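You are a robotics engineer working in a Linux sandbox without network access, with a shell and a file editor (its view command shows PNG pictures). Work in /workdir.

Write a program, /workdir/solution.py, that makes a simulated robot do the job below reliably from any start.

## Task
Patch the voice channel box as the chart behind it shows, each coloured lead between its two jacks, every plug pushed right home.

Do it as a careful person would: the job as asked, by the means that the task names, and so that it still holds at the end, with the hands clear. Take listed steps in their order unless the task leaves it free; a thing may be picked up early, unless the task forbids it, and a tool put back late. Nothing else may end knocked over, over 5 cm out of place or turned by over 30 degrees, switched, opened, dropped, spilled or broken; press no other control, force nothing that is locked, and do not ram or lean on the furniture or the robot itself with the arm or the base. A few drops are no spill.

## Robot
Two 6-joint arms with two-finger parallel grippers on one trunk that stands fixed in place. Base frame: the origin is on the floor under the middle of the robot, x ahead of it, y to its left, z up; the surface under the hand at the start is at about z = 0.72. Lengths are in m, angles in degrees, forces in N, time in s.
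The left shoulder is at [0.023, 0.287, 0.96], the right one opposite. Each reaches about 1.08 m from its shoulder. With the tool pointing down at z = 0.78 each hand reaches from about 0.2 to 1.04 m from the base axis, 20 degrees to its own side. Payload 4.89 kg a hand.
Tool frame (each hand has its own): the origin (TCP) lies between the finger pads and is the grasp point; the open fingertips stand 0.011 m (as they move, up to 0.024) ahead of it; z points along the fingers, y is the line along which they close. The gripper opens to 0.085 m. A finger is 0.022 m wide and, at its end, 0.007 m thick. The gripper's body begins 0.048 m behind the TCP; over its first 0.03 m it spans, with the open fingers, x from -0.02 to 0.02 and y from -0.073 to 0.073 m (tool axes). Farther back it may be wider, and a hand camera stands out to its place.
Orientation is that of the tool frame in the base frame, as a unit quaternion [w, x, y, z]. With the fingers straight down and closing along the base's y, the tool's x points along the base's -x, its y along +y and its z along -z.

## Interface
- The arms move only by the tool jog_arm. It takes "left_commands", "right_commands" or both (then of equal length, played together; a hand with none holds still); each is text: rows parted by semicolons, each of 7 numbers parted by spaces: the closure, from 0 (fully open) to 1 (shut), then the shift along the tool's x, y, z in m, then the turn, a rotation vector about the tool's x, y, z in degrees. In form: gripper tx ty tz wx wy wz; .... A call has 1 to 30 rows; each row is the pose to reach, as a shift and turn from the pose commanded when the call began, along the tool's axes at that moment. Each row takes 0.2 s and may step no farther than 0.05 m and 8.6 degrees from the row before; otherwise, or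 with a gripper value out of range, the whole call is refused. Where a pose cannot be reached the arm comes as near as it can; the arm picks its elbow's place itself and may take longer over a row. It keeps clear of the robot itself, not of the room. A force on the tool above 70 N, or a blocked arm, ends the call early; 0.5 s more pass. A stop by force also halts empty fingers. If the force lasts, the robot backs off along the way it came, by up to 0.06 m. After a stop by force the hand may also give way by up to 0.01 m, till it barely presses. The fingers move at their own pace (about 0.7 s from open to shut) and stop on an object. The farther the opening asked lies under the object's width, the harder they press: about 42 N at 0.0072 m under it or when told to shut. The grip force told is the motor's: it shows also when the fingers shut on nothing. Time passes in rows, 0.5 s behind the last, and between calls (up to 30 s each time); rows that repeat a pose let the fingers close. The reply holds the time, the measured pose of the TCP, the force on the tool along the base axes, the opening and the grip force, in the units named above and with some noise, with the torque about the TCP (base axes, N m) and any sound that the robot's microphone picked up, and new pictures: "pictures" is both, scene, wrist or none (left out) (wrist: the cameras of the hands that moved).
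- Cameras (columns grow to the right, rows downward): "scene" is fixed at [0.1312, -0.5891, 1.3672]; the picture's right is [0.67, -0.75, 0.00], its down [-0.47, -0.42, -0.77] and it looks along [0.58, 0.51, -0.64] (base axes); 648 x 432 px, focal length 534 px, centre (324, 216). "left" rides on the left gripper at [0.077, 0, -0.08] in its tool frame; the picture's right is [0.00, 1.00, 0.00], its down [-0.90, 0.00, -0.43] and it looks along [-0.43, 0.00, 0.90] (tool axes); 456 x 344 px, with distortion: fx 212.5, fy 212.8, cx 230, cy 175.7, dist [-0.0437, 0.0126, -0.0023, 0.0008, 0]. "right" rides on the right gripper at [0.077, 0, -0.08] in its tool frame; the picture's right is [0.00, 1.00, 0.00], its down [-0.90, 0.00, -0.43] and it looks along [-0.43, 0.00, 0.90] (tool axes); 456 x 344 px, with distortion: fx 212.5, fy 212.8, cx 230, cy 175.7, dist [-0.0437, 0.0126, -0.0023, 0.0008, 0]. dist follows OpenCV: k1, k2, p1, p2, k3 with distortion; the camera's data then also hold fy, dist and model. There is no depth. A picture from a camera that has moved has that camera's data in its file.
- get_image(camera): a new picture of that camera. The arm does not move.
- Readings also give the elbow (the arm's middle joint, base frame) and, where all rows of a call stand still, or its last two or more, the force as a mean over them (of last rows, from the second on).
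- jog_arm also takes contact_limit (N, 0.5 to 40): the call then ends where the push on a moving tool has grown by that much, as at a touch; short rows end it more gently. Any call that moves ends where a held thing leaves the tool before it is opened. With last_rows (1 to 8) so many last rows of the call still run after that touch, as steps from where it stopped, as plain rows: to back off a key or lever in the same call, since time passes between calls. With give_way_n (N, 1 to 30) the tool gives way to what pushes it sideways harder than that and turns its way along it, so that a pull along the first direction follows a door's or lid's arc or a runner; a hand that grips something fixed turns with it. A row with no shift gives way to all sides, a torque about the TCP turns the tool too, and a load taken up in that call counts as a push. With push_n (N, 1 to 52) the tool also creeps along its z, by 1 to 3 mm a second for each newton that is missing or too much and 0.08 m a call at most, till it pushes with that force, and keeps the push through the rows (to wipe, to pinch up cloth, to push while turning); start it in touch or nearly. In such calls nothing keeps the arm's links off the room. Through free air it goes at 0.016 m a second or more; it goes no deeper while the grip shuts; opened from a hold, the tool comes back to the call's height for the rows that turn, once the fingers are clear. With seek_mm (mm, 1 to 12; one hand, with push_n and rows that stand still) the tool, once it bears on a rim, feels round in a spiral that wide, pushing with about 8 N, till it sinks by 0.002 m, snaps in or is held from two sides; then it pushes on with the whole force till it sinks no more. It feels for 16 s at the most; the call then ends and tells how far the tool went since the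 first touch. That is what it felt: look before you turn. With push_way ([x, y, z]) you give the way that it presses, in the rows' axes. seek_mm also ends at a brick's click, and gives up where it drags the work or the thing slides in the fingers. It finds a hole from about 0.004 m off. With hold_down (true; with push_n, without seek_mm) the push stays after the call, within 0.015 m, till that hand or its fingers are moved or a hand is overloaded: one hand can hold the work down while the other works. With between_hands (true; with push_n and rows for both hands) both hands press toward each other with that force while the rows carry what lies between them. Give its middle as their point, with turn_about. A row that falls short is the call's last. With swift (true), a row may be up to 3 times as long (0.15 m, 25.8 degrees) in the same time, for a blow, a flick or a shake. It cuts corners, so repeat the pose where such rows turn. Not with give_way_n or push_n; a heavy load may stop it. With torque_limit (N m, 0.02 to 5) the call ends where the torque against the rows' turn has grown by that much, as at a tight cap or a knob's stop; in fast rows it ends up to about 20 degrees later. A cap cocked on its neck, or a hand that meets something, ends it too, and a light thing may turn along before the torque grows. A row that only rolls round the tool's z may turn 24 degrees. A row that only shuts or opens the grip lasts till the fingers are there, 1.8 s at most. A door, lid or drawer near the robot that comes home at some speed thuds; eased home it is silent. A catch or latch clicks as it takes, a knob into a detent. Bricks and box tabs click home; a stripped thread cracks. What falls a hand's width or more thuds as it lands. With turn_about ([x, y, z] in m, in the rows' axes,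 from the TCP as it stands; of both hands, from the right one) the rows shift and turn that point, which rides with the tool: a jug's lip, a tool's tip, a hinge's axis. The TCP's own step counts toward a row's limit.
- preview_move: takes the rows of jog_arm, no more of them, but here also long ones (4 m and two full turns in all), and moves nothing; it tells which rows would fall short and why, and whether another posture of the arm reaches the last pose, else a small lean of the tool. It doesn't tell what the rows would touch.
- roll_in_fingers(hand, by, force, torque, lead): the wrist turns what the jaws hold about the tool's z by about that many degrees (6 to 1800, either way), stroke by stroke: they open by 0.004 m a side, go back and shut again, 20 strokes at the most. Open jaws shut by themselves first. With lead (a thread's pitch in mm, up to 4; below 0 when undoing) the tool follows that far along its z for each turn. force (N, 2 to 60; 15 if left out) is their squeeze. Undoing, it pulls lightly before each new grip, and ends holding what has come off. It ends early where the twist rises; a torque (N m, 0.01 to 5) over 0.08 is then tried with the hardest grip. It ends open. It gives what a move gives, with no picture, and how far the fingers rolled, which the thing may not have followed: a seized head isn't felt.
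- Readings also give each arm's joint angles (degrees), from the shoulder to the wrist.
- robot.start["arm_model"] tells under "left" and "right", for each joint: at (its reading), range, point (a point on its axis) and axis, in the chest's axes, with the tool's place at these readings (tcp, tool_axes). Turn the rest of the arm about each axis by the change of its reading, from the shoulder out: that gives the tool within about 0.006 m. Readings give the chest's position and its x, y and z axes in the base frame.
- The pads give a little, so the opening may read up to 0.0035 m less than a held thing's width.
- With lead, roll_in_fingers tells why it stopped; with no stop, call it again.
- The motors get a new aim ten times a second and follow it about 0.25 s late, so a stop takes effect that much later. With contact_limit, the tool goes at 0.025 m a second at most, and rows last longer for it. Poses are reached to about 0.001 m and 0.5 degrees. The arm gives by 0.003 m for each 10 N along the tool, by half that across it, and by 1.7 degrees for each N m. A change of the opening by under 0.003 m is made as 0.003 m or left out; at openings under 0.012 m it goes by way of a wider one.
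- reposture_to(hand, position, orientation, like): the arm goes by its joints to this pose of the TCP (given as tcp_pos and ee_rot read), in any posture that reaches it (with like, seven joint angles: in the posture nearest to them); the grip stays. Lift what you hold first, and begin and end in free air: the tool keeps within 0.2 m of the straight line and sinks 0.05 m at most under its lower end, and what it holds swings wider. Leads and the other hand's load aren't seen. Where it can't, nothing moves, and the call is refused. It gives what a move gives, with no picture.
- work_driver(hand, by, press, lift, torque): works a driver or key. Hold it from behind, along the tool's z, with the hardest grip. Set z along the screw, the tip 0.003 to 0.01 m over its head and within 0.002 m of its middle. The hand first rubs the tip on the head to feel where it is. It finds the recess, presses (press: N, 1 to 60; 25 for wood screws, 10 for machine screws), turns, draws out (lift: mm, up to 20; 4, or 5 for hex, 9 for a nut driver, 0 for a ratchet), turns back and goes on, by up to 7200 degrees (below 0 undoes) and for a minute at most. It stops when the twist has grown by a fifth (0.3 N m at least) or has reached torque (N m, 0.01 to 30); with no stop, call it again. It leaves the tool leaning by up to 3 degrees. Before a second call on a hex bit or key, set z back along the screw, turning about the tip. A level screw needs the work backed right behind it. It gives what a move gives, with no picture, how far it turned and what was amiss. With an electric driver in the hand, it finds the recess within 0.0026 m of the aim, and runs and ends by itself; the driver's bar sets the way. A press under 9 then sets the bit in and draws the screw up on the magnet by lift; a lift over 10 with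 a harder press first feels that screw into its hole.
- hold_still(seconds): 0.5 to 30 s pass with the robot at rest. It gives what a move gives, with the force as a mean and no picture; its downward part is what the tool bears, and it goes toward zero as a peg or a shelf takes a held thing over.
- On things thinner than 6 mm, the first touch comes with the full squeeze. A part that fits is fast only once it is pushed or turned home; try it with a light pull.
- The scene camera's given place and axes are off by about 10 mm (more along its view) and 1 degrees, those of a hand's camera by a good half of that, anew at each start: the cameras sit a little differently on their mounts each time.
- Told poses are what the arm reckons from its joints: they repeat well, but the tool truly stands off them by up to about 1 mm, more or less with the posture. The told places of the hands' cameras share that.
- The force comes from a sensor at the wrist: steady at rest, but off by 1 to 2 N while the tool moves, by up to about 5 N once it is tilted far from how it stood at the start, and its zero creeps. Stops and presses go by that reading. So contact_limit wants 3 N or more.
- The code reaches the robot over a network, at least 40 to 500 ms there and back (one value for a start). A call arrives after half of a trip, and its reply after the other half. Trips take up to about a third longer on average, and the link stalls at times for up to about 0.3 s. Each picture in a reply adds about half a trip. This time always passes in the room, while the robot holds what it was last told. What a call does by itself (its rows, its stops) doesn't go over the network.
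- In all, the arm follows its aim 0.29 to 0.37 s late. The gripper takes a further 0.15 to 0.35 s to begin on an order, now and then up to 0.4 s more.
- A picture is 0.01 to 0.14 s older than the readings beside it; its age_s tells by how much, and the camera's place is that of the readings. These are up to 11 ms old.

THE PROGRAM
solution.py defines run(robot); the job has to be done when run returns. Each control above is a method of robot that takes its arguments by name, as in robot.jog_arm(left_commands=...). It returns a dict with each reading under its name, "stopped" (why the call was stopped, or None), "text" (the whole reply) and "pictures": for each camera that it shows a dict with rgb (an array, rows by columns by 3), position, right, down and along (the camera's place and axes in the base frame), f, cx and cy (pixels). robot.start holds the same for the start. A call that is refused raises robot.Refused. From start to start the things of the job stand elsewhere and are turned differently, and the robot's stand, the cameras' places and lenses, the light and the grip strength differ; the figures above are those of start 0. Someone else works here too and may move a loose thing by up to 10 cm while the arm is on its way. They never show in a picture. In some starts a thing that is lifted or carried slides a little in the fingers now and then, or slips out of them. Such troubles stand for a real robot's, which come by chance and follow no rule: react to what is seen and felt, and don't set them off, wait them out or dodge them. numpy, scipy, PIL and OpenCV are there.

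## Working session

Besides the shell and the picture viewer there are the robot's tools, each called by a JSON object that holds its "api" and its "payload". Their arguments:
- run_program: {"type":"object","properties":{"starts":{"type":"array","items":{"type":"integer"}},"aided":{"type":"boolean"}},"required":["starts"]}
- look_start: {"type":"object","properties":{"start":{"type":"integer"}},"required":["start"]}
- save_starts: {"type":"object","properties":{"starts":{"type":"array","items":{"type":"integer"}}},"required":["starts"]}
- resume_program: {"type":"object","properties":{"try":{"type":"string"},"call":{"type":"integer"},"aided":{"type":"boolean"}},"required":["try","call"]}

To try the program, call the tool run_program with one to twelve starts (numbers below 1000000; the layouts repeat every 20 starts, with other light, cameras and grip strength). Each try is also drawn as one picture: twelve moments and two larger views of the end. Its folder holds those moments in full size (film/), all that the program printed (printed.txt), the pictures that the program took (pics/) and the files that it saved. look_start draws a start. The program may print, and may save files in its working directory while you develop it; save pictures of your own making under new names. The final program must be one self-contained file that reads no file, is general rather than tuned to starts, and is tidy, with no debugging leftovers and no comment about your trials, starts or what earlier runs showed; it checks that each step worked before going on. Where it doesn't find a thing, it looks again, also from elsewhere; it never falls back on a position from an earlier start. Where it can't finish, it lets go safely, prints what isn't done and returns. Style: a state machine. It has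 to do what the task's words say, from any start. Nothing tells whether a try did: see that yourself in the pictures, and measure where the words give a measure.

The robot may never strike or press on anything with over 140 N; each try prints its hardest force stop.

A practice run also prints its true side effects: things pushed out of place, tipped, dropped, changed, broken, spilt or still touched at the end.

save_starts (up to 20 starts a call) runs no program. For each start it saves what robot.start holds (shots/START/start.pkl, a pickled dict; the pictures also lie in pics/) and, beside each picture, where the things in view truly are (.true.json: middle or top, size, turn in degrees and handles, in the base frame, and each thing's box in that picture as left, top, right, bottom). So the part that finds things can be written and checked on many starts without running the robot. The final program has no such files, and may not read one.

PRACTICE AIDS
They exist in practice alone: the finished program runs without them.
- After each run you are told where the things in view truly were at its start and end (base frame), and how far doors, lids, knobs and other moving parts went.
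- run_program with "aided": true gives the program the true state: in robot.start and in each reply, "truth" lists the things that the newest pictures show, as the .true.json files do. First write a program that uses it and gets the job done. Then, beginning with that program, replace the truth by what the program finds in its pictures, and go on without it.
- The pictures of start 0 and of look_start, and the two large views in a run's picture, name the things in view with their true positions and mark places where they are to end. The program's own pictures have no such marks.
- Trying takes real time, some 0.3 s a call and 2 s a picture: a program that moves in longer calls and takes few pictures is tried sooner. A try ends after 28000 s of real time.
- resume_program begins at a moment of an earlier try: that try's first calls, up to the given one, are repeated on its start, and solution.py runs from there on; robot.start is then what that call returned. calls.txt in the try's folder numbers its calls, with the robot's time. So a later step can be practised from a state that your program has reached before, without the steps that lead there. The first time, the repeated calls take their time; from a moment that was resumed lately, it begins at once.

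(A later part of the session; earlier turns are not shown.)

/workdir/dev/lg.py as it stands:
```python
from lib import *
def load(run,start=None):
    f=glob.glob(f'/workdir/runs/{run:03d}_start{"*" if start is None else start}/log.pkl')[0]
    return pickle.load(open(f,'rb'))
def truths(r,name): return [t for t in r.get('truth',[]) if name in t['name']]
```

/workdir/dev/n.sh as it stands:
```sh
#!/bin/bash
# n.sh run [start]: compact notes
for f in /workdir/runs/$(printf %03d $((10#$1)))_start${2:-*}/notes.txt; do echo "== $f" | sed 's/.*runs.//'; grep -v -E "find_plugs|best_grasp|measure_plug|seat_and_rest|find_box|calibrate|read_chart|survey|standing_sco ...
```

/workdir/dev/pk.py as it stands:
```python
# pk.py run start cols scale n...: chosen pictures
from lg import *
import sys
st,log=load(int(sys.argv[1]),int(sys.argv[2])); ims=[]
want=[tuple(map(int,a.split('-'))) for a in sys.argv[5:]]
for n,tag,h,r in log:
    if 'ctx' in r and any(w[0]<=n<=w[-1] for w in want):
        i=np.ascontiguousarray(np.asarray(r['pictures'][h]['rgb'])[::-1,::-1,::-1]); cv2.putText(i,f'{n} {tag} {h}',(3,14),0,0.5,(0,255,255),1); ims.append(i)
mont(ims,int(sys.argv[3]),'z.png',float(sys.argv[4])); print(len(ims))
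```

```bash
cd /workdir/dev; head -60 ../runs/048_start104/notes.txt | cut -c1-230; rm -f z.png; python3 pk.py 48 104 4 0.9 18-75
```

```text
[0 0s] find_box None None 
[3 7s]     find_box find_box ok
[3 7s] calibrate None None 
[5 11s]     find_box calibrate ok
[7 14s]     find_box calibrate ok
[9 18s]     find_box calibrate ok
[11 22s]     find_box calibrate ok
[14 35s]     find_box calibrate ok
[16 38s]     find_box calibrate ok
[18 42s]     find_box calibrate ok
[20 46s]     find_box calibrate ok
[20 46s] read_chart None None 
[22 50s] survey None None 
[27 59s]     find_plugs red (0.532,0.080,0.726 b-149 e0 s0.92) (0.513,0.107,0.726 b-153 e0 s0.91) (0.861,0.203,0.797 b-71 e-15 s0.87)
[27 59s]     find_plugs yellow (0.850,0.207,0.778 b75 e-21 s0.86)
[27 59s]     find_plugs white (0.532,0.220,0.726 b-169 e0 s0.94) (0.544,0.189,0.726 b-153 e0 s0.93) (0.833,0.235,0.726 b-169 e0 s0.76)
[27 59s]     find_plugs blue (0.527,-0.085,0.726 b168 e0 s0.96) (0.828,0.202,0.739 b-72 e-19 s0.89) (0.628,-0.063,0.765 b174 e17 s0.78)
[32 84s]     find_plugs red 
[32 84s]     find_plugs yellow (0.740,-0.319,0.726 b-176 e0 s0.88) (0.737,-0.283,0.726 b-175 e0 s0.88) (0.634,-0.104,0.762 b-164 e8 s0.79) (0.635,-0.127,0.764 b-168 e16 s0.77) (0.477,-0.522,0.754 b74 e28 s0.76)
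[32 84s]     find_plugs white (0.625,-0.521,0.726 b99 e35 s0.84)
[32 84s]     find_plugs blue (0.528,-0.087,0.726 b168 e0 s0.95) (0.520,-0.122,0.726 b169 e0 s0.95) (0.630,-0.062,0.762 b-161 e12 s0.83) (0.631,-0.086,0.763 b-166 e17 s0.81)
[34 94s]     find_box check_box 2.9
[34 94s] measure_box blue ('OUT', 3) 
[37 104s]     find_box measure_box ok
[39 108s]     find_box measure_box 0.4
[39 108s] locate blue ('OUT', 3) 
[44 121s]     find_plugs blue (0.520,-0.122,0.726 b168 e0 s0.94) (0.527,-0.087,0.726 b168 e0 s0.94) (0.632,-0.088,0.761 b-177 e7 s0.83) (0.630,-0.063,0.761 b-171 e6 s0.80) (0.759,-0.046,0.726 b4 e0 s0.71) (0.663,-0.086,0.726 b178 
[48 132s]     find_plugs blue (0.527,-0.086,0.726 b168 e0 s0.96) (0.520,-0.121,0.726 b168 e0 s0.96)
[48 132s]     best_grasp (0.527,-0.086,0.726 b168 e0 s0.96) (0.520,-0.121,0.726 b168 e0 s0.96) -> right (0.520,-0.121,0.726 b168 e0 s0.96) pitch -35 yaw -12 direct True merit 1.25
[55 144s]     measure_plug 3 (0.520,-0.121,0.726 b169 e0 s0.95) err along 0.8 side -0.7 up 0.5 rise 0
[62 163s] carry blue ('OUT', 3) 
[62 163s]     seat_and_rest turn 40 rest (0.479,0.025,0.726 b156 e0 s0.00) rel -70
[63 169s]   ! carry right [0.5486, -0.1267, 0.9296] F [0.5, 0.3, 0.1] open 0.0 lim 12 thud stopped in row 23 (right hand): the held thing left the tool
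[64 169s] put_down blue ('OUT', 3) 
[64 169s] let_go blue ('OUT', 3) 
[70 180s]     find_box check_box 4.1
[70 180s] measure_box blue ('OUT', 3) 
[73 191s]     find_box measure_box ok
[75 194s]     find_box measure_box 0.3
[75 194s] locate blue ('OUT', 3) 
[80 208s]     find_plugs blue (0.491,-0.103,0.726 b-161 e0 s0.90) (0.529,-0.085,0.726 b162 e0 s0.89) (0.631,-0.087,0.761 b-176 e10 s0.82) (0.630,-0.062,0.761 b-170 e5 s0.81) (0.506,-0.102,0.788 b7 e57 s0.72) (0.675,-0.077,0.726 b1
[84 219s]     find_plugs blue (0.529,-0.084,0.726 b163 e0 s0.92) (0.491,-0.103,0.726 b-162 e0 s0.91)
[84 219s]     best_grasp (0.529,-0.084,0.726 b163 e0 s0.92) (0.491,-0.103,0.726 b-162 e0 s0.91) -> right (0.491,-0.103,0.726 b-162 e0 s0.91) pitch -35 yaw 18 direct True merit 1.44
[91 231s]     measure_plug 3 (0.491,-0.102,0.730 b-160 e-8 s0.93) err along -0.0 side -0.6 up -0.3 rise -0
[98 249s] carry blue ('OUT', 3) 
[98 249s]     seat_and_rest turn 40 rest (0.479,0.025,0.726 b156 e0 s0.00) rel -70
[99 253s]   ! carry right [0.5153, -0.0932, 0.8735] F [-0.3, 0.0, 0.7] open 0.0 lim 12 thud stopped in row 13 (right hand): contact
[100 253s] put_down blue ('OUT', 3) 
[100 253s] let_go blue ('OUT', 3) 
[106 265s]     find_box check_box 8.6
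[106 265s] measure_box blue ('OUT', 3) 
[109 276s]     find_box measure_box ok
[111 279s]     find_box measure_box 0.2
[111 279s] locate blue ('OUT', 3) 
[116 293s]     find_plugs blue (0.526,-0.080,0.726 b160 e0 s0.94) (0.468,-0.129,0.726 b-133 e0 s0.93) (0.628,-0.085,0.760 b-178 e7 s0.82) (0.626,-0.060,0.761 b-172 e5 s0.80) (0.758,-0.044,0.726 b3 e0 s0.70) (0.661,-0.053,0.726 b-1
[120 302s]     find_plugs blue (0.527,-0.080,0.726 b162 e0 s0.96) (0.469,-0.129,0.726 b-133 e0 s0.95) (0.628,-0.059,0.761 b-173 e2 s0.82)
[120 302s]     best_grasp (0.527,-0.080,0.726 b162 e0 s0.96) (0.469,-0.129,0.726 b-133 e0 s0.95) -> left (0.469,-0.129,0.726 b-133 e0 s0.95) pitch -45 yaw 47 direct True merit 1.74
[128 322s]     measure_plug 3 (0.470,-0.128,0.730 b-131 e-4 s0.95) err along 0.0 side 0.4 up -1.3 rise -4
[135 342s] carry blue ('OUT', 3) 
[135 342s]     seat_and_rest turn -40 rest (0.496,-0.197,0.726 b-145 e0 s0.00) rel 70
21
```

View /workdir/dev/z.png

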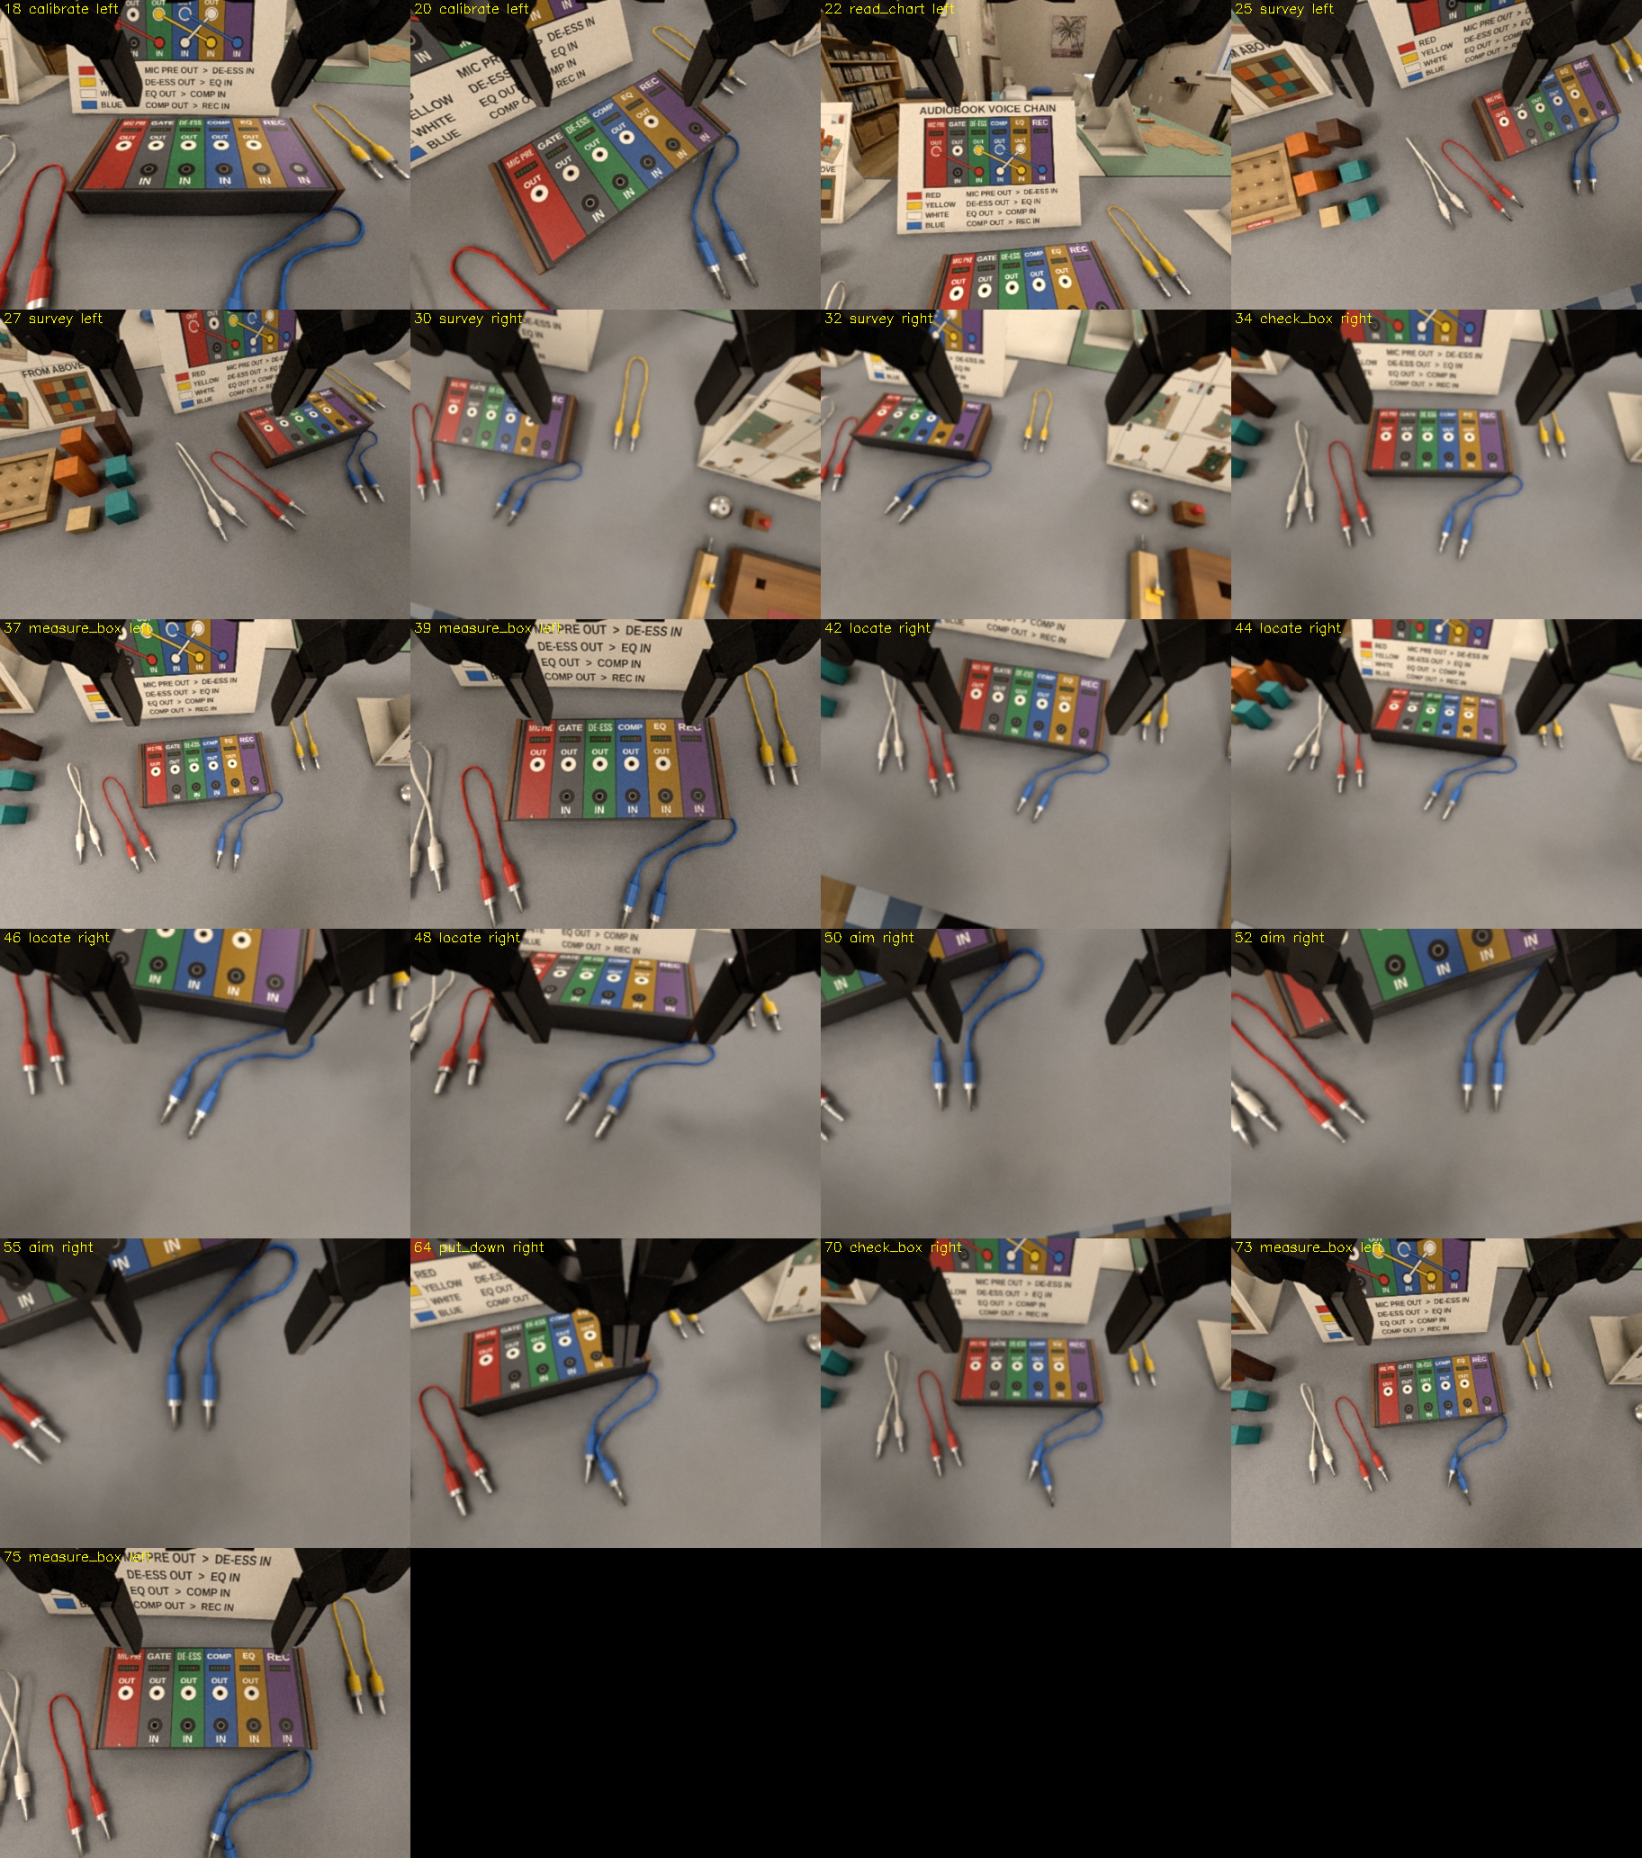

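```bash
cd /workdir/dev; wc -l src/*; ./n.sh 048 104 | head -150
```

```text
  116 src/10_head.py
   83 src/20_view.py
  201 src/30_panel.py
  200 src/40_plugs.py
  198 src/50_room.py
  111 src/60_arm.py
  229 src/70_plans.py
  534 src/80_job.py
 1672 total
048_start104/notes.txt
[34] measure_box blue O3 
[39] locate blue O3 
[62] carry blue O3 
[63] ! carry right [0.5486, -0.1267, 0.9296] F [0.5, 0.3, 0.1] o lim 12 thud r23 the held thing left the tool
[64] put_down blue O3 
[64] let_go blue O3 
[70] measure_box blue O3 
[75] locate blue O3 
[98] carry blue O3 
[99] ! carry right [0.5153, -0.0932, 0.8735] F [-0.3, 0.0, 0.7] o lim 12 thud r13 contact
[100] put_down blue O3 
[100] let_go blue O3 
[106] measure_box blue O3 
[111] locate blue O3 
[135] carry blue O3 
[143] line_up blue O3 
[145] enter blue O3 true 2.4 -1.1 109.9 tilt 3 pitch 45
[147] missed [0.5 0. 0.4] true 1.0 -0.8 34.9 tilt 4 pitch 46
[151] push blue O3 true 0.5 -0.0 25.9 tilt 1 pitch 42
[163] ! push left [0.6701, -0.0552, 0.7972] F [2.0, 1.7, 9.4] o133 lim None snap 
[165] steps 11:4 12:6 15:4 17:4 18:7 19:9 19:11 20:14 25:11 26:10 29:11 30:10S 30:18S -> release
[165] release blue O3 true 0.5 -0.0 5.9 tilt 1 pitch 42
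[172] measure_box blue I5 
[177] locate blue I5 
[203] carry blue I5 
[206] line_up blue I5 
[208] enter blue I5 true 42.4 81.6 5.9 tilt 0 pitch 45
[211] push blue I5 true -0.2 -0.2 24.9 tilt 1 pitch 46
[223] ! push left [0.6312, -0.153, 0.7968] F [0.4, 2.1, 9.4] o133 lim None snap 
[225] steps 11:4 12:6 15:5 17:4 17:7 17:11 18:14 19:15 20:16 25:10 28:9 30:9S 30:16S -> release
[225] release blue I5 true -0.2 -0.2 5.9 tilt 0 pitch 46
[232] locate white O4 
[255] carry white O4 
[264] line_up white O4 
[266] enter white O4 true -0.3 -1.6 110.9 tilt 10 pitch 45
[268] missed [0.5 0. 1.1] true 0.6 -1.3 34.9 tilt 10 pitch 46
[271] missed [-2. 0. 1.6] true -0.7 -0.7 33.9 tilt 14 pitch 43
[274] missed [4.5 0. 0.8] true 0.3 -0.3 34.9 tilt 7 pitch 50
[277] missed [-5. 0. 2.7] true -2.0 -0.1 32.9 tilt 20 pitch 39
[280] missed [-7. 0. 3.9] true -2.5 -1.4 32.9 tilt 24 pitch 37
[283] missed [-9. 0. 5.5] true -3.8 -0.8 31.9 tilt 29 pitch 35
[286] missed [-8.5 0. 5.9] true -3.5 -1.7 30.9 tilt 29 pitch 35
[289] missed [-9. -1. 6.7] true -3.5 -1.7 30.9 tilt 31 pitch 35
[291] back_out white O4 true -4.4 -2.1 41.9 tilt 31 pitch 34
[293] stage white O4 
[302] let_go white O4 
[311] measure_box white O4 
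[316] locate white O4 
[344] carry white O4 
[352] line_up white O4 
[354] enter white O4 true 3.3 -0.8 110.9 tilt 1 pitch 45
[356] missed [0.5 0. 0.7] true 3.1 0.2 34.9 tilt 1 pitch 46
[360] push white O4 true 2.2 -0.0 25.9 tilt 3 pitch 43
[372] steps 9:7 11:9 11:10 12:13 15:12 15:15 17:17 18:19 18:23 19:24 21:26 -> regrip
[372] regrip white O4 true 0.2 -0.4 15.9 tilt 1 pitch 43
[374] grip_standing white O4 true 0.2 -0.4 15.9 tilt 1 pitch 45
[376] push white O4 true 0.2 -0.4 15.9 tilt 1 pitch 45
[383] ! push right [0.6691, -0.1039, 0.7959] F [-2.1, -1.2, 11.4] o133 lim None snap 
[385] steps 21:3 21:7 21:12 22:15 27:9 28:10 31:10S 32:13S -> release
[385] release white O4 true 0.2 -0.4 5.9 tilt 1 pitch 45
[392] measure_box white I3 
[397] locate white I3 
[406] tight route locate -0.006
[410] tight route aim -0.008
[414] tight route aim -0.008
[426] let_go white I3 
[433] measure_box white I3 
[438] locate white I3 
[449] tight route locate -0.007
[469] stage white I3 
[476] ! stage right [0.4716, -0.1256, 1.1187] F [1.5, -0.3, -1.7] o065 lim 3.5 r29 contact
[483] let_go white I3 
[491] measure_box white I3 
[496] locate white I3 
[532] carry white I3 
[534] line_up white I3 
[536] enter white I3 true 42.2 -41.3 5.9 tilt 0 pitch 45
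[539] push white I3 true 1.2 -0.1 25.9 tilt 2 pitch 46
[551] ! push right [0.6234, -0.0716, 0.798] F [-5.9, -4.1, 14.0] o133 lim None snap 
[553] steps 9:7 12:7 13:7 15:7 15:11 16:14 16:16 17:18 18:21 23:15 26:14 28:13S 29:19S -> release
[553] release white I3 true 0.2 0.0 5.9 tilt 1 pitch 46
[559] measure_box yellow O2 
[564] locate yellow O2 
[591] stage yellow O2 
[600] let_go yellow O2 
[607] measure_box yellow O2 
[612] locate yellow O2 
[636] carry yellow O2 
[644] line_up yellow O2 
[646] enter yellow O2 true -0.1 1.0 110.9 tilt 2 pitch 45
[648] missed [0.5 0. 0.4] true -0.9 0.4 34.9 tilt 4 pitch 46
[651] missed [-2.5 0. 0.6] true -2.3 0.5 34.9 tilt 7 pitch 42
[655] push yellow O2 true -0.2 -0.4 25.9 tilt 1 pitch 50
[667] ! push right [0.6672, -0.0126, 0.7949] F [-2.5, -2.5, 11.4] o133 lim None snap 
[669] steps 11:3 12:6 14:5 16:5 17:7 17:11 18:14 19:15 20:17 26:11 28:10 30:10S 30:17S -> release
[669] release yellow O2 true 0.5 0.3 5.9 tilt 0 pitch 50
[672] !! fold release right [46.6, 46.5, 0.0, 85.9, 135.9, 140.2, 85.6]
[673] !! fold release right [53.1, 42.5, 0.0, 81.0, 119.1, 140.2, 95.8]
[677] measure_box yellow I4 
[682] locate yellow I4 
[710] carry yellow I4 
[712] line_up yellow I4 
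[714] enter yellow I4 true 42.4 81.9 5.9 tilt 0 pitch 45
[717] push yellow I4 true -0.0 -0.1 24.9 tilt 0 pitch 46
[728] ! push right [0.6269, -0.1129, 0.7981] F [0.1, 0.0, 10.1] o145 lim None snap 
[730] steps 11:3 11:5 15:3 17:4 18:7 18:9 19:11 20:14 24:9 27:9 29:9S 30:13S -> release
[730] release yellow I4 true -0.0 -0.1 4.9 tilt 0 pitch 46
[737] locate red O0 
[762] carry red O0 
[770] line_up red O0 
[772] enter red O0 true -1.1 -0.7 109.9 tilt 1 pitch 45
[775] push red O0 true -0.1 -0.9 25.9 tilt 1 pitch 46
[786] ! push left [0.6574, 0.0529, 0.7984] F [0.4, 1.7, 9.9] o133 lim None snap 
[788] steps 11:4 12:6 15:3 17:4 17:7 18:9 19:13 19:15 24:11 26:9 28:9S 29:14S -> release
[788] release red O0 true -0.1 -0.9 5.9 tilt 0 pitch 46
[795] locate red I2 
[823] stage red I2 
[828] ! stage left [0.5158, 0.0435, 1.1113] F [-0.7, 1.4, -0.9] o139 lim 3.5 r24 contact
[835] let_go red I2 
[842] locate red I2 
[867] carry red I2 
[869] line_up red I2 
[871] enter red I2 true 41.8 82.2 5.9 tilt 0 pitch 45
[873] missed [ 0.5 0. -1.9] true -2.6 -0.6 34.9 tilt 5 pitch 46
[876] missed [-3.5 0. -1.3] true -4.6 -0.5 34.9 tilt 10 pitch 41
[880] push red I2 true -0.6 -0.8 24.9 tilt 1 pitch 51
[894] steps 9:6 13:4 15:5 15:7 15:11 15:15 18:15 22:11 24:11 24:15 25:19 25:22 25:25 -> regrip
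[894] regrip red I2 true 0.4 -0.9 8.9 tilt 1 pitch 51
[896] grip_standing red I2 true 0.4 -0.9 8.9 tilt 1 pitch 45
[898] push red I2 true 0.4 -0.9 8.9 tilt 0 pitch 45
[907] steps 26:4 26:7 26:11 26:15 26:18 26:22 27:24 29:25 -> regrip
[907] regrip red I2 true 0.4 -0.9 8.9 tilt 1 pitch 45
[909] grip_standing red I2 true 0.4 -0.9 8.9 tilt 1 pitch 45
[910] clear_jack red I2 
[911] sweep red I2 
[913] cord_cover white 0.020
[913] cord_cover blue 0.000
[913] cord_cover yellow 0.000
[913] cord_cover red 0.000
[915] ! sweep left [0.6217, -0.0367, 0.8277] F [-0.2, 0.9, 2.1] o133 lim 4 r11 contact
[923] ! sweep left [0.6263, -0.0346, 0.8301] F [-0.5, 1.8, 4.0] o133 lim 4 r4 contact
[924] enter red I2 true 1.4 -1.0 35.9 tilt 1 pitch 45
[927] push red I2 true 0.4 -0.9 25.9 tilt 0 pitch 45
[944] steps 11:4 12:6 12:7 16:4 18:5 18:7 19:11 20:13 20:15 25:11 26:11 26:13 27:17 27:21 28:24 28:27 -> regrip
[944] regrip red I2 true 0.5 0.1 8.9 tilt 1 pitch 46
[946] grip_standing red I2 true 0.5 0.1 8.9 tilt 1 pitch 45
[948] push red I2 true 0.5 0.1 8.9 tilt 0 pitch 45
[957] steps 26:3 26:7 26:11 26:15 26:18 26:21 27:24 27:27 -> regrip
[957] regrip red I2 true 0.5 0.1 8.9 tilt 0 pitch 45
```

```bash
cd /workdir/dev; cat src/80_job*
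```

```text
# ---------------------------------------------------------------- the job

class Job:
    """The state machine: each state is a method that does one step and returns the next state."""

    def __init__(self, robot):
        self.arms = {hand: Arm(robot, hand) for hand in HANDS}
        self.room = Room()
        self.wiring = {}
        self.home, self.doubted = set(), set()
        self.last_seen = {}
        self.tries = Counter()
        self.colour = self.jack = self.grasp = self.arm = self.held = self.seat = None
        self.once_gripped = self.in_the_way = None

    # ------------------------------------------------------------ helpers

    def other(self, arm):
        return self.arms[other_hand(arm.hand)]

    def arm_near(self, place):
        return self.arms["left" if place[1] > 0 else "right"]

    def anchor(self):
        """The jack in which the other plug of the lead in work stands, or None."""
        return next((jack for jack in self.wiring[self.colour] if jack in self.room.seated and jack != self.jack), None)

    def depth(self):
        """How far the held plug's tip should be under the panel."""
        return self.seat.place[2] + PIN - self.arm.pose.place[2]

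    def count_as_empty(self):
        self.home.discard(self.jack)
        self.doubted.discard(self.jack)
        self.room.seated.pop(self.jack)

    def standing_pose(self, yaw):
        """The pose that has the fingers round the plug in its jack, where it stands higher until it is home."""
        foot = self.room.box.jack(self.jack) + UP * STANDING * (self.jack not in self.home)
        return upright_pose(self.held, foot, yaw)

    def before_box(self):
        """The pose in front of the box from which the hand goes to its seat."""
        return self.seat.shifted(UP * LIFT_OVER_CORDS - heading(self.seat.yaw) * (0.13 - ROW_V[self.jack[0]]))

    def travel(self, arm, goal):
        margin, poses = route(self.room, arm, goal, self.other(arm))
        return all(arm.move(pose) for pose in poses) if margin > -0.02 else arm.feel_along(poses, 8)

    def park(self, arm):
        goal = parking_pose(arm.hand)
        if arm.pose.steps_to(goal, 0.01, 3.0) > 1 and not self.travel(arm, goal):
            arm.feel(arm.pose.shifted(heading(90 * SIDE[arm.hand]) * 0.08 + UP * 0.02), 5)
            self.travel(arm, goal)

    def look(self, arm, target, distance, yaw, tilt):
        """A picture of target from about this distance, or from farther where the hand needs more room."""
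        self.park(self.other(arm))
        arm.closure = 0.0
        poses = [camera_pose(target, distance + farther, yaw, tilt + steeper)
                 for farther in (0.0, 0.03, 0.06, 0.10, 0.14) for steeper in (0, 10, 20)]
        gaps = [min(self.room.clearance(arm.hand, pose, FULL_OPENING, True), 0.015) for pose in poses]
        if max(gaps) > 0:
            self.travel(arm, poses[int(np.argmax(gaps))])
        return arm.view()

    def look_twice(self, arm, target, distance, yaw=0.0):
        yaw -= 15 * SIDE[arm.hand]
        target = target + heading(yaw) * 0.1 * distance
        return [self.look(arm, target, distance, yaw, tilt) for tilt in (5, 33)]

    def is_loose(self, plug):
        room = self.room
        return (room.to_box(plug.point(np.array([0.0, SHOULDER]))).min() > 0.003
                and room.to_chart(plug.middle) > 0.008 and plug.middle[2] > TABLE_Z
                and all(np.linalg.norm(plug.middle - room.box.jack(jack) - UP * SHOULDER) > 0.02 for jack in room.seated))

    def loose_plugs(self, views, middle, half, least):
        """A plug that does not lie on the table has to show more clearly, unless it was expected there."""
        return [plug for plug in find_plugs(views, self.colour, middle, half, least) if self.is_loose(plug)
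                and (plug.middle[2] < TABLE_Z + 0.015 or plug.score > least + 0.08
                     or np.linalg.norm(plug.middle - middle) < 0.008)]

    def search(self):
        """The loose plugs of the lead in work, sought first where they were last seen."""
        middle = self.room.box.middle
        places = [np.array([middle[0] + x, middle[1] + y, TABLE_Z])
                  for x, y in ((-0.05, 0.24), (-0.05, -0.24), (-0.18, 0.0), (0.05, 0.0))]
        if self.colour in self.last_seen:
            places.insert(0, self.last_seen[self.colour])
        yaw = (0, 35, -35)[self.tries["search", self.colour] % 3]
        for place in places:
            views = self.look_twice(self.arm_near(place), place, 0.38, yaw)
            self.room.map_table(views, self.colour)
            for rough in self.loose_plugs(views, place, (0.24, 0.28), 0.6)[:3]:
                views = self.look_twice(self.arm_near(rough.middle), rough.middle, 0.23, yaw)
                plugs = self.loose_plugs(views, rough.middle, (0.09, 0.09), 0.8)
                if plugs:
                    self.last_seen[self.colour] = plugs[0].middle
                    return plugs
        return []

    def plan_grasp(self, plugs):
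        self.grasp = best_grasp(self.room, plugs, HANDS)
        if self.grasp is None:
            self.tries["search", self.colour] += 1
            return self.choose
        self.arm = self.arms[self.grasp.hand]
        return self.aim

    def retry(self, what, most, state):
        self.tries[what] += 1
        return state if self.tries[what] <= most else self.finish

    # ------------------------------------------------------------ states

    def find_box(self):
        for hand, (y, tilt) in itertools.product(HANDS[::-1], ((0.0, 25), (0.12, 35), (-0.12, 15))):
            arm = self.arms[hand]
            self.room.box = find_box(self.look(arm, np.array([0.72, y, TABLE_Z]), 0.44, 0.0, tilt))
            if self.room.box is not None:
                return self.calibrate
        return self.finish

    def read_chart(self):
        box = self.room.box
        for hand, (yaw, tilt) in itertools.product(HANDS, ((0, 65), (20, 70), (-20, 60))):
            view = self.look(self.arms[hand], box.middle + [0.22, 0.0, 0.13], 0.42, yaw, tilt)
            chart = find_chart(view, box)
            self.room.chart = chart or self.room.chart
            wiring = chart and read_wiring(view, chart)
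            if wiring:
                self.wiring = {colour: wiring[colour] for colour in patching_order(wiring)}
                return self.survey
        return self.finish

    def calibrate(self):
        for hand in HANDS[::-1]:
            arm, box = self.arms[hand], self.room.box
            views, panels, result = [], [], None
            for yaw, tilt in ((0, 8), (35, 25), (0, 50), (-35, 25), (20, 40), (-20, 40), (0, 20)):
                view = self.look(arm, box.middle, 0.23, box.yaw + yaw, tilt)
                panel = find_box(view)
                if panel is not None:
                    views.append(view)
                    panels.append(panel)
                result = calibrate(views, panels) if len(views) >= 4 else None
                if result is not None:
                    break
            if result is None:
                return self.retry("calibrate", 3, self.find_box)
            arm.mount, self.room.box = result
        return self.read_chart

    def survey(self):
        found = []
        for arm in self.arms.values():
            place = self.room.box.middle + [-0.06, 0.26 * SIDE[arm.hand], -PANEL_HEIGHT]
            views = self.look_twice(arm, place, 0.42)
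            self.room.map_table(views)
            for self.colour in COLOURS:
                found += self.loose_plugs(views, place, (0.24, 0.28), 0.75)
        self.last_seen = {plug.colour: plug.middle for plug in sorted(found, key=lambda plug: plug.score)}
        return self.choose

    def choose(self):
        """Picks the next jack: a lead's empty ones first, then those whose plug is not home."""
        for colour, jacks in self.wiring.items():
            left = sorted((jack for jack in jacks if jack not in self.home),
                          key=lambda jack: (jack in self.room.seated, jack[0] == "IN"))
            if left and self.tries[colour] < MOST_TRIES:
                self.colour, self.jack, self.in_the_way = colour, left[0], colour
                self.tries[colour] += 1
                self.tries["push"] = 0
                return self.check_box
        return self.inspect

    def check_box(self):
        """Looks at the box, which may have been moved, and at the table in front of it."""
        box = self.room.box
        arm = self.arm_near(self.last_seen.get(self.colour, box.middle))
        view = self.look(arm, box.middle - heading(box.yaw) * 0.05, 0.36, box.yaw, 22)
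        self.room.map_table([view], self.colour)
        panel = find_box(view, box)
        if panel is None or panel.gap_to(box) > 0.0022:
            return self.measure_box
        return self.fetch()

    def measure_box(self):
        for (yaw, tilt), arm in itertools.product(((0, 15), (30, 25), (-30, 25)), self.arms.values()):
            rough = find_box(self.look(arm, self.room.box.middle, 0.40, yaw, tilt))
            panel = rough and find_box(self.look(arm, rough.middle, 0.24, rough.yaw + yaw, tilt), rough)
            if panel is not None:
                if panel.gap_to(self.room.box) > 0.0015:
                    self.room.box = panel
                break
        return self.fetch()

    def fetch(self):
        """Goes for the next plug; a lead whose loose end cannot be had is taken by its seated plug instead."""
        self.once_gripped = self.push
        if self.jack in self.room.seated:
            return self.reach_in
        self.tries["fetch", self.colour] += 1
        if self.anchor() is not None and self.tries["fetch", self.colour] // 2 in (2, 4, 6):
            self.jack, self.once_gripped = self.anchor(), self.unplug
            return self.reach_in
        return self.locate

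    def locate(self):
        self.tries["aim"] = 0
        return self.plan_grasp(self.search())

    def aim(self):
        """Measures the chosen plug from close by and brings the open hand before it."""
        arm, grasp = self.arm, self.grasp
        self.park(self.other(arm))
        arm.closure = 0.0
        views = [arm.view() for pose in side_lookouts(self.room, grasp) if self.travel(arm, pose)]
        if not self.travel(arm, grasp.lookout().shifted(UP * 0.04)) or not arm.feel(grasp.lookout(), 6):
            return self.give_up_grasp
        views.append(arm.view())
        plug = measure_plug(views, grasp.plug) if len(views) > 1 else fit_plug(views, grasp.plug, False)
        self.tries["aim"] += 1
        if plug.score < 0.7 or not self.is_loose(plug) or self.tries["aim"] > 3:
            return self.give_up_grasp
        if plug.gap_to(grasp.plug) > 0.008:
            arm.feel(arm.pose.shifted(UP * 0.04), 8)
            return self.plan_grasp([plug])
        self.grasp = grasp.fitted_to(plug)
        return self.take

    def take(self):
        """Grips the plug and lifts it; the hand stands up at once, for slanted it would catch in loops near the box."""
        arm, pose = self.arm, self.grasp.pose
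        arm.grip(GRASP_OPENING)
        if not arm.feel(pose.shifted(UP * 0.02), 6):
            return self.give_up_grasp
        arm.feel(pose.shifted(-UP * 0.003), 4, 0.002)
        short = arm.pose.place[2] - pose.place[2]
        if short > 0.004:
            return self.give_up_grasp
        arm.move(pose.shifted(UP * max(short + 0.0012, 0.0)))
        arm.grip(0.0)
        self.held = arm.pose.to_tool(self.grasp.plug)
        self.held.middle[1] = 0.0
        upright = within_reach(arm.hand, Pose(arm.pose.place + UP * 0.07 - self.grasp.plug.way * 0.02, pose.yaw, 0.0))
        if not arm.holds_something() or not arm.feel_along([arm.pose.shifted(UP * 0.03), upright], 8):
            self.room.failed_poses.append(pose)
            return self.let_go
        self.tries["fetch", self.colour] = 0
        return self.carry if self.grasp.direct and arm.holds_plug() else self.stage

    def give_up_grasp(self):
        self.room.failed_poses.append(self.grasp.pose)
        self.tries["search", self.colour] += 1
        return self.withdraw

    def withdraw(self):
        self.arm.leave(ways_up(self.room, self.arm.hand, self.arm.pose))
        return self.choose

    def let_go(self):
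        self.last_seen[self.colour] = self.arm.pose.place * [1, 1, 0] + UP * TABLE_Z
        self.arm.grip(max(GRASP_OPENING, self.arm.opening + 0.01))
        return self.withdraw

    def put_down(self):
        """After a carry that was stopped: lowers what the hand still holds until it touches, and lets go."""
        arm = self.arm
        if arm.holds_something():
            lower = [arm.pose.shifted(-UP * drop) for drop in np.arange(0.0, arm.pose.place[2] - TABLE_Z, 0.01)]
            least = min(self.room.clearance(arm.hand, arm.pose, arm.opening) - 0.005, 0.01)
            clear = list(itertools.takewhile(lambda pose: self.room.clearance(arm.hand, pose, arm.opening) > least, lower))
            arm.feel_along(clear[-1:], 5)
        return self.let_go

    def lay_other_end(self, goal, landing):
        """Lifts the lead clear of the table and lowers it till its other plug touches down at landing."""
        arm = self.arm
        raised = within_reach(arm.hand, arm.pose.raised_to(0.95))
        hang = within_reach(arm.hand, Pose(np.r_[raised.place[:2], HANG_HEIGHT], goal.yaw, goal.pitch))
        over = Pose(np.r_[landing[:2] - heading(goal.yaw)[:2] * 0.05, HANG_HEIGHT], goal.yaw, goal.pitch)
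        if not (arm.feel_along([raised, hang], 12) and arm.move(over, 0.012)):
            return False
        arm.stand(10)
        return arm.move(over.shifted(UP * (TABLE_Z + 0.26 - HANG_HEIGHT)), 0.015)

    def straighten_cord(self, goal):
        """Draws the cord taut from its seated plug, for a bend in it would pull the held plug back to the box."""
        arm = self.arm
        slack, taut = taut_line(self.room, arm.hand, self.held, self.anchor(), goal)
        if not arm.feel_along([within_reach(arm.hand, arm.pose.raised_to(0.92)), slack], 8):
            return False
        arm.feel(taut, 3.5, 0.003)
        arm.stand(10)
        return arm.holds_something() and arm.feel_along([slack, goal.raised_to(0.88)], 8)

    def stage(self):
        """Lays the held plug in front of the box, where it can be taken directly."""
        arm, held = self.arm, self.held
        rest = best_of(resting_places(self.room, self.colour, self.anchor() or self.jack))
        yaw = own_yaw(arm.hand, bearing(-rest.way * np.sign(held.way[0])))
        pitch = -np.degrees(np.arctan(held.way[2] / held.way[0]))
        goal = pose_with(held.middle, rest.middle, yaw, pitch)
        if self.anchor() is None:
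            aside = np.sign(np.cross(rest.way, arm.pose.place - rest.middle)[2]) * np.cross(UP, rest.way)
            lifted = self.lay_other_end(goal, rest.point(-0.04) + aside * 0.14)
        else:
            lifted = self.straighten_cord(goal)
        if not (lifted and arm.feel(goal.shifted(UP * 0.04), 12)):
            return self.put_down
        arm.feel(goal.shifted(-UP * 0.002), 4)
        return self.let_go

    def carry(self):
        """Brings the plug before the box; a lead's other plug is left on the table in front, if it is still loose."""
        arm = self.arm
        if self.anchor() is None:
            self.seat, rest = seat_and_rest(self.room, arm.hand, self.held, self.jack)
            self.last_seen[self.colour] = rest.middle
            lifted = self.lay_other_end(self.seat, rest.point(0.02))
        else:
            self.seat = best_of(seats(self.room, arm.hand, self.held, self.jack))
            lifted = arm.feel(within_reach(arm.hand, arm.pose.raised_to(self.before_box().place[2])), 8)
        return self.line_up if lifted and arm.feel(self.before_box(), 8) and arm.holds_plug() else self.put_down

    def line_up(self):
        """Makes sure that the box still stands where it stood, and takes the plug over the cords to its jack."""
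        arm = self.arm
        panel = find_box(arm.view(), self.room.box)
        if panel is not None and panel.gap_to(self.room.box) > 0.005:
            self.room.box = panel
            self.seat = best_of(seats(self.room, arm.hand, self.held, self.jack))
        return self.enter if arm.feel(self.seat.shifted(UP * LIFT_OVER_CORDS), 8) else self.back_out

    def back_out(self):
        """Takes a plug that would not go in away from the box, to be grasped anew."""
        arm = self.arm
        if not arm.holds_something():
            return self.let_go
        arm.feel_along([arm.pose.raised_to(self.before_box().place[2]), self.before_box()], 8)
        return self.stage

    def enter(self):
        """Feels for the jack's mouth; each try allows for another turn of the plug in the fingers."""
        arm, held, yaw = self.arm, self.held, self.seat.yaw
        search, touches = MouthSearch(), []
        for _ in range(8):
            ahead, aside = search.best()
            self.held = Plug(held.colour, held.middle, Rotation.from_rotvec([0.0, ahead / TIP, 0.0]).apply(held.way))
            self.seat = upright_pose(self.held, self.room.box.jack(self.jack) + heading(yaw + 90) * aside, yaw)
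            above = self.seat.shifted(UP * LIFT_OVER_JACK)
            if not arm.feel(above, 9):
                break
            arm.tare()
            arm.feel(above.shifted(-UP * 0.015), 9, 0.001)
            if self.depth() > 0.007 or (touches and self.depth() > np.median(touches) + 0.0055):
                return self.push
            if not arm.holds_plug():
                break
            touches.append(self.depth())
            search.missed(ahead, aside, self.depth())
            arm.move(above)
        return self.back_out

    def press(self, distance):
        self.arm.move(replace(self.seat, place=self.arm.told_place - UP * distance))

    def push(self):
        """Pushes the plug in step by step.  It is home if it snaps in with ease, and not on a pinched cord."""
        arm = self.arm
        arm.heard = ""
        for _ in range(30):
            self.press(0.002)
            if "snap" in arm.heard or arm.stopped or arm.pressing() > HARD_PUSH or self.depth() > PIN + 0.008:
                break
        easy = arm.pressing() < EASY_PUSH and not arm.stopped
        home = easy if "snap" in arm.heard else self.jack in self.doubted
        if easy:
            self.press(0.004)
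        arm.move(replace(self.seat, place=arm.pose.place + UP * 0.001))
        if self.depth() < 0.010 and arm.holds_plug():
            return self.back_out
        self.room.seated[self.jack] = self.colour
        if home:
            self.home.add(self.jack)
            return self.release
        remedies = [self.push, self.clear_jack, self.push, self.clear_jack, self.push, self.make_way]
        self.once_gripped = remedies[self.tries["push"]]
        self.tries["push"] += 1
        return self.regrip

    def regrip(self):
        """Lets the plug stand in its jack and takes it anew, squarely and high enough to push it home."""
        arm = self.arm
        depth = min(self.depth(), 0.025)
        arm.grip(RELEASE_OPENING)
        self.held = squarely_held(self.colour)
        self.seat = upright_pose(self.held, self.room.box.jack(self.jack), self.seat.yaw)
        arm.feel(self.seat.shifted(UP * (PIN - depth)), 8)
        return self.grip_standing

    def draw_out(self, then):
        """Draws the gripped plug out of its jack; one that the cords tie down is pushed back for good."""
        drawn = self.arm.feel(self.seat.shifted(UP * (LIFT_OVER_JACK + 0.005)), 18, 0.002)
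        if self.arm.holds_plug() and not drawn:
            self.home.discard(self.jack)
            self.doubted.add(self.jack)
            return self.push
        self.count_as_empty()
        self.tries["fetch", self.colour] = 0
        return then if self.arm.holds_something() else self.release

    def clear_jack(self):
        return self.draw_out(self.sweep)

    def sweep(self):
        """Lifts the plug over the cord that lay under it, then sweeps the cords off the jack with its pin."""
        arm = self.arm
        self.tries["sweep"] += 1
        arm.feel(self.seat.shifted(UP * LIFT_OVER_CORDS), 4)
        view, foot = arm.view(), self.room.box.jack(self.jack)
        self.in_the_way = max({self.colour, *self.room.seated.values()},
                              key=lambda colour: cord_cover(view, colour, foot) - 0.02 * self.tries["twist", colour])
        beside = self.seat.shifted(heading(self.seat.yaw + 90) * 0.006 * (-1) ** self.tries["sweep"])
        if not arm.feel(beside.shifted(UP * (PIN + 0.008)), 8):
            return self.back_out
        arm.feel(beside.shifted(UP * (PIN - 0.008)), 4, 0.001)
        self.held = replace(self.held, middle=self.held.point(-self.depth()))
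        self.seat = upright_pose(self.held, foot, self.seat.yaw)
        skim = self.seat.shifted(UP * (PIN + 0.0008))
        arm.move(skim)
        for end in sweeps(self.room, arm.hand, skim, self.jack, 45 * self.tries["sweep"]):
            arm.feel(end, 4, 0.003)
            arm.move(skim, 0.006)
        return self.enter if arm.holds_plug() else self.back_out

    def make_way(self):
        """Leaves the plug standing clear of a cord that springs back under it, and goes for that cord's plug."""
        self.arm.feel(self.arm.pose.shifted(UP * STANDING), 20, 0.002)
        self.leave_seat()
        self.colour, self.once_gripped = self.in_the_way, self.twist
        self.jack = [jack for jack in self.wiring[self.colour] if jack in self.room.seated][-1]
        return self.reach_in

    def swing(self, goal):
        """Swings the hand round the standing plug toward a yaw, as far as there is room; tells by how many degrees."""
        arm, start = self.arm, self.arm.pose.yaw
        for pose in map(self.standing_pose, np.linspace(start, goal, 7)[1:]):
            if self.room.clearance(arm.hand, pose, RELEASE_OPENING, but=self.jack) < 0.001 or not arm.feel(pose, 12):
                break
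        return abs(arm.pose.yaw - start)

    def twist(self):
        """Turns a seated plug about its axis, stroke by stroke, which draws its cord's loop away from where it lay."""
        self.tries["twist", self.colour] += 1
        turned = 0.0
        for _ in range(6):
            self.arm.grip(RELEASE_OPENING)
            self.swing(self.room.box.yaw + 40)
            self.arm.grip(0.0)
            turned += self.swing(max(self.room.box.yaw - 40, self.arm.pose.yaw - TWIST + turned))
            if turned > TWIST - 15:
                break
        self.arm.grip(RELEASE_OPENING)
        self.swing(self.seat.yaw)
        return self.release

    def reach_in(self):
        """Brings the open fingers round a plug that stands in its jack."""
        self.held = squarely_held(self.colour)
        self.arm, self.seat = best_of((merit, (arm, seat)) for arm in self.arms.values()
                                      for merit, seat in seats(self.room, arm.hand, self.held, self.jack))
        arm, around = self.arm, self.standing_pose(self.seat.yaw)
        self.park(self.other(arm))
        if not self.travel(arm, self.before_box().shifted(UP * 0.03)):
            return self.withdraw
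        arm.grip(GRASP_OPENING)
        if not arm.feel_along([around.backed(0.04).shifted(UP * 0.02 - heading(around.yaw) * 0.04),
                               around.backed(0.03), around], 8):
            self.room.failed_poses.append(self.seat)
            return self.release
        return self.grip_standing

    def grip_standing(self):
        self.arm.tare()
        self.arm.grip(0.0)
        if self.arm.opening > 0.005:
            return self.once_gripped
        self.count_as_empty()
        return self.release

    def unplug(self):
        """Draws a plug out again, so that its lead can be lifted and laid anew."""
        return self.draw_out(self.carry)

    def leave_seat(self):
        self.arm.grip(RELEASE_OPENING)
        seat = replace(self.seat, place=self.arm.pose.place)
        self.arm.leave([way_out(seat), way_out_of_loop(seat)] * 2)

    def release(self):
        self.leave_seat()
        return self.choose

    def inspect(self):
        """Looks at the box from three sides; a plug that does not show in its jack is taken in hand again."""
        box = self.room.box
        views = [self.look(self.arm_near(box.middle), box.middle + UP * 0.02, 0.27, box.yaw + yaw, 52) for yaw in (-35, 0, 35)]
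        scores = {jack: standing_score(views, self.room.seated[jack], box.jack(jack)) for jack in self.home - self.doubted}
        unseen = {jack for jack, score in scores.items() if score < 0}
        self.home -= unseen
        self.doubted |= unseen
        return self.retry("inspect", 3, self.choose) if unseen else self.finish

    def finish(self):
        for arm in self.arms.values():
            self.park(arm)
        if not self.wiring:
            print("Not done: the box or its chart could not be read, so no lead is patched.")
        for colour, jacks in self.wiring.items():
            for row, column in set(jacks) - self.home:
                print(f"Not done: the {colour} plug is not home in {MODULES[column]} {row}.")
        return None

    def run(self):
        state = self.find_box
        while state is not None:
            state = state()


def run(robot):
    Job(robot).run()
```

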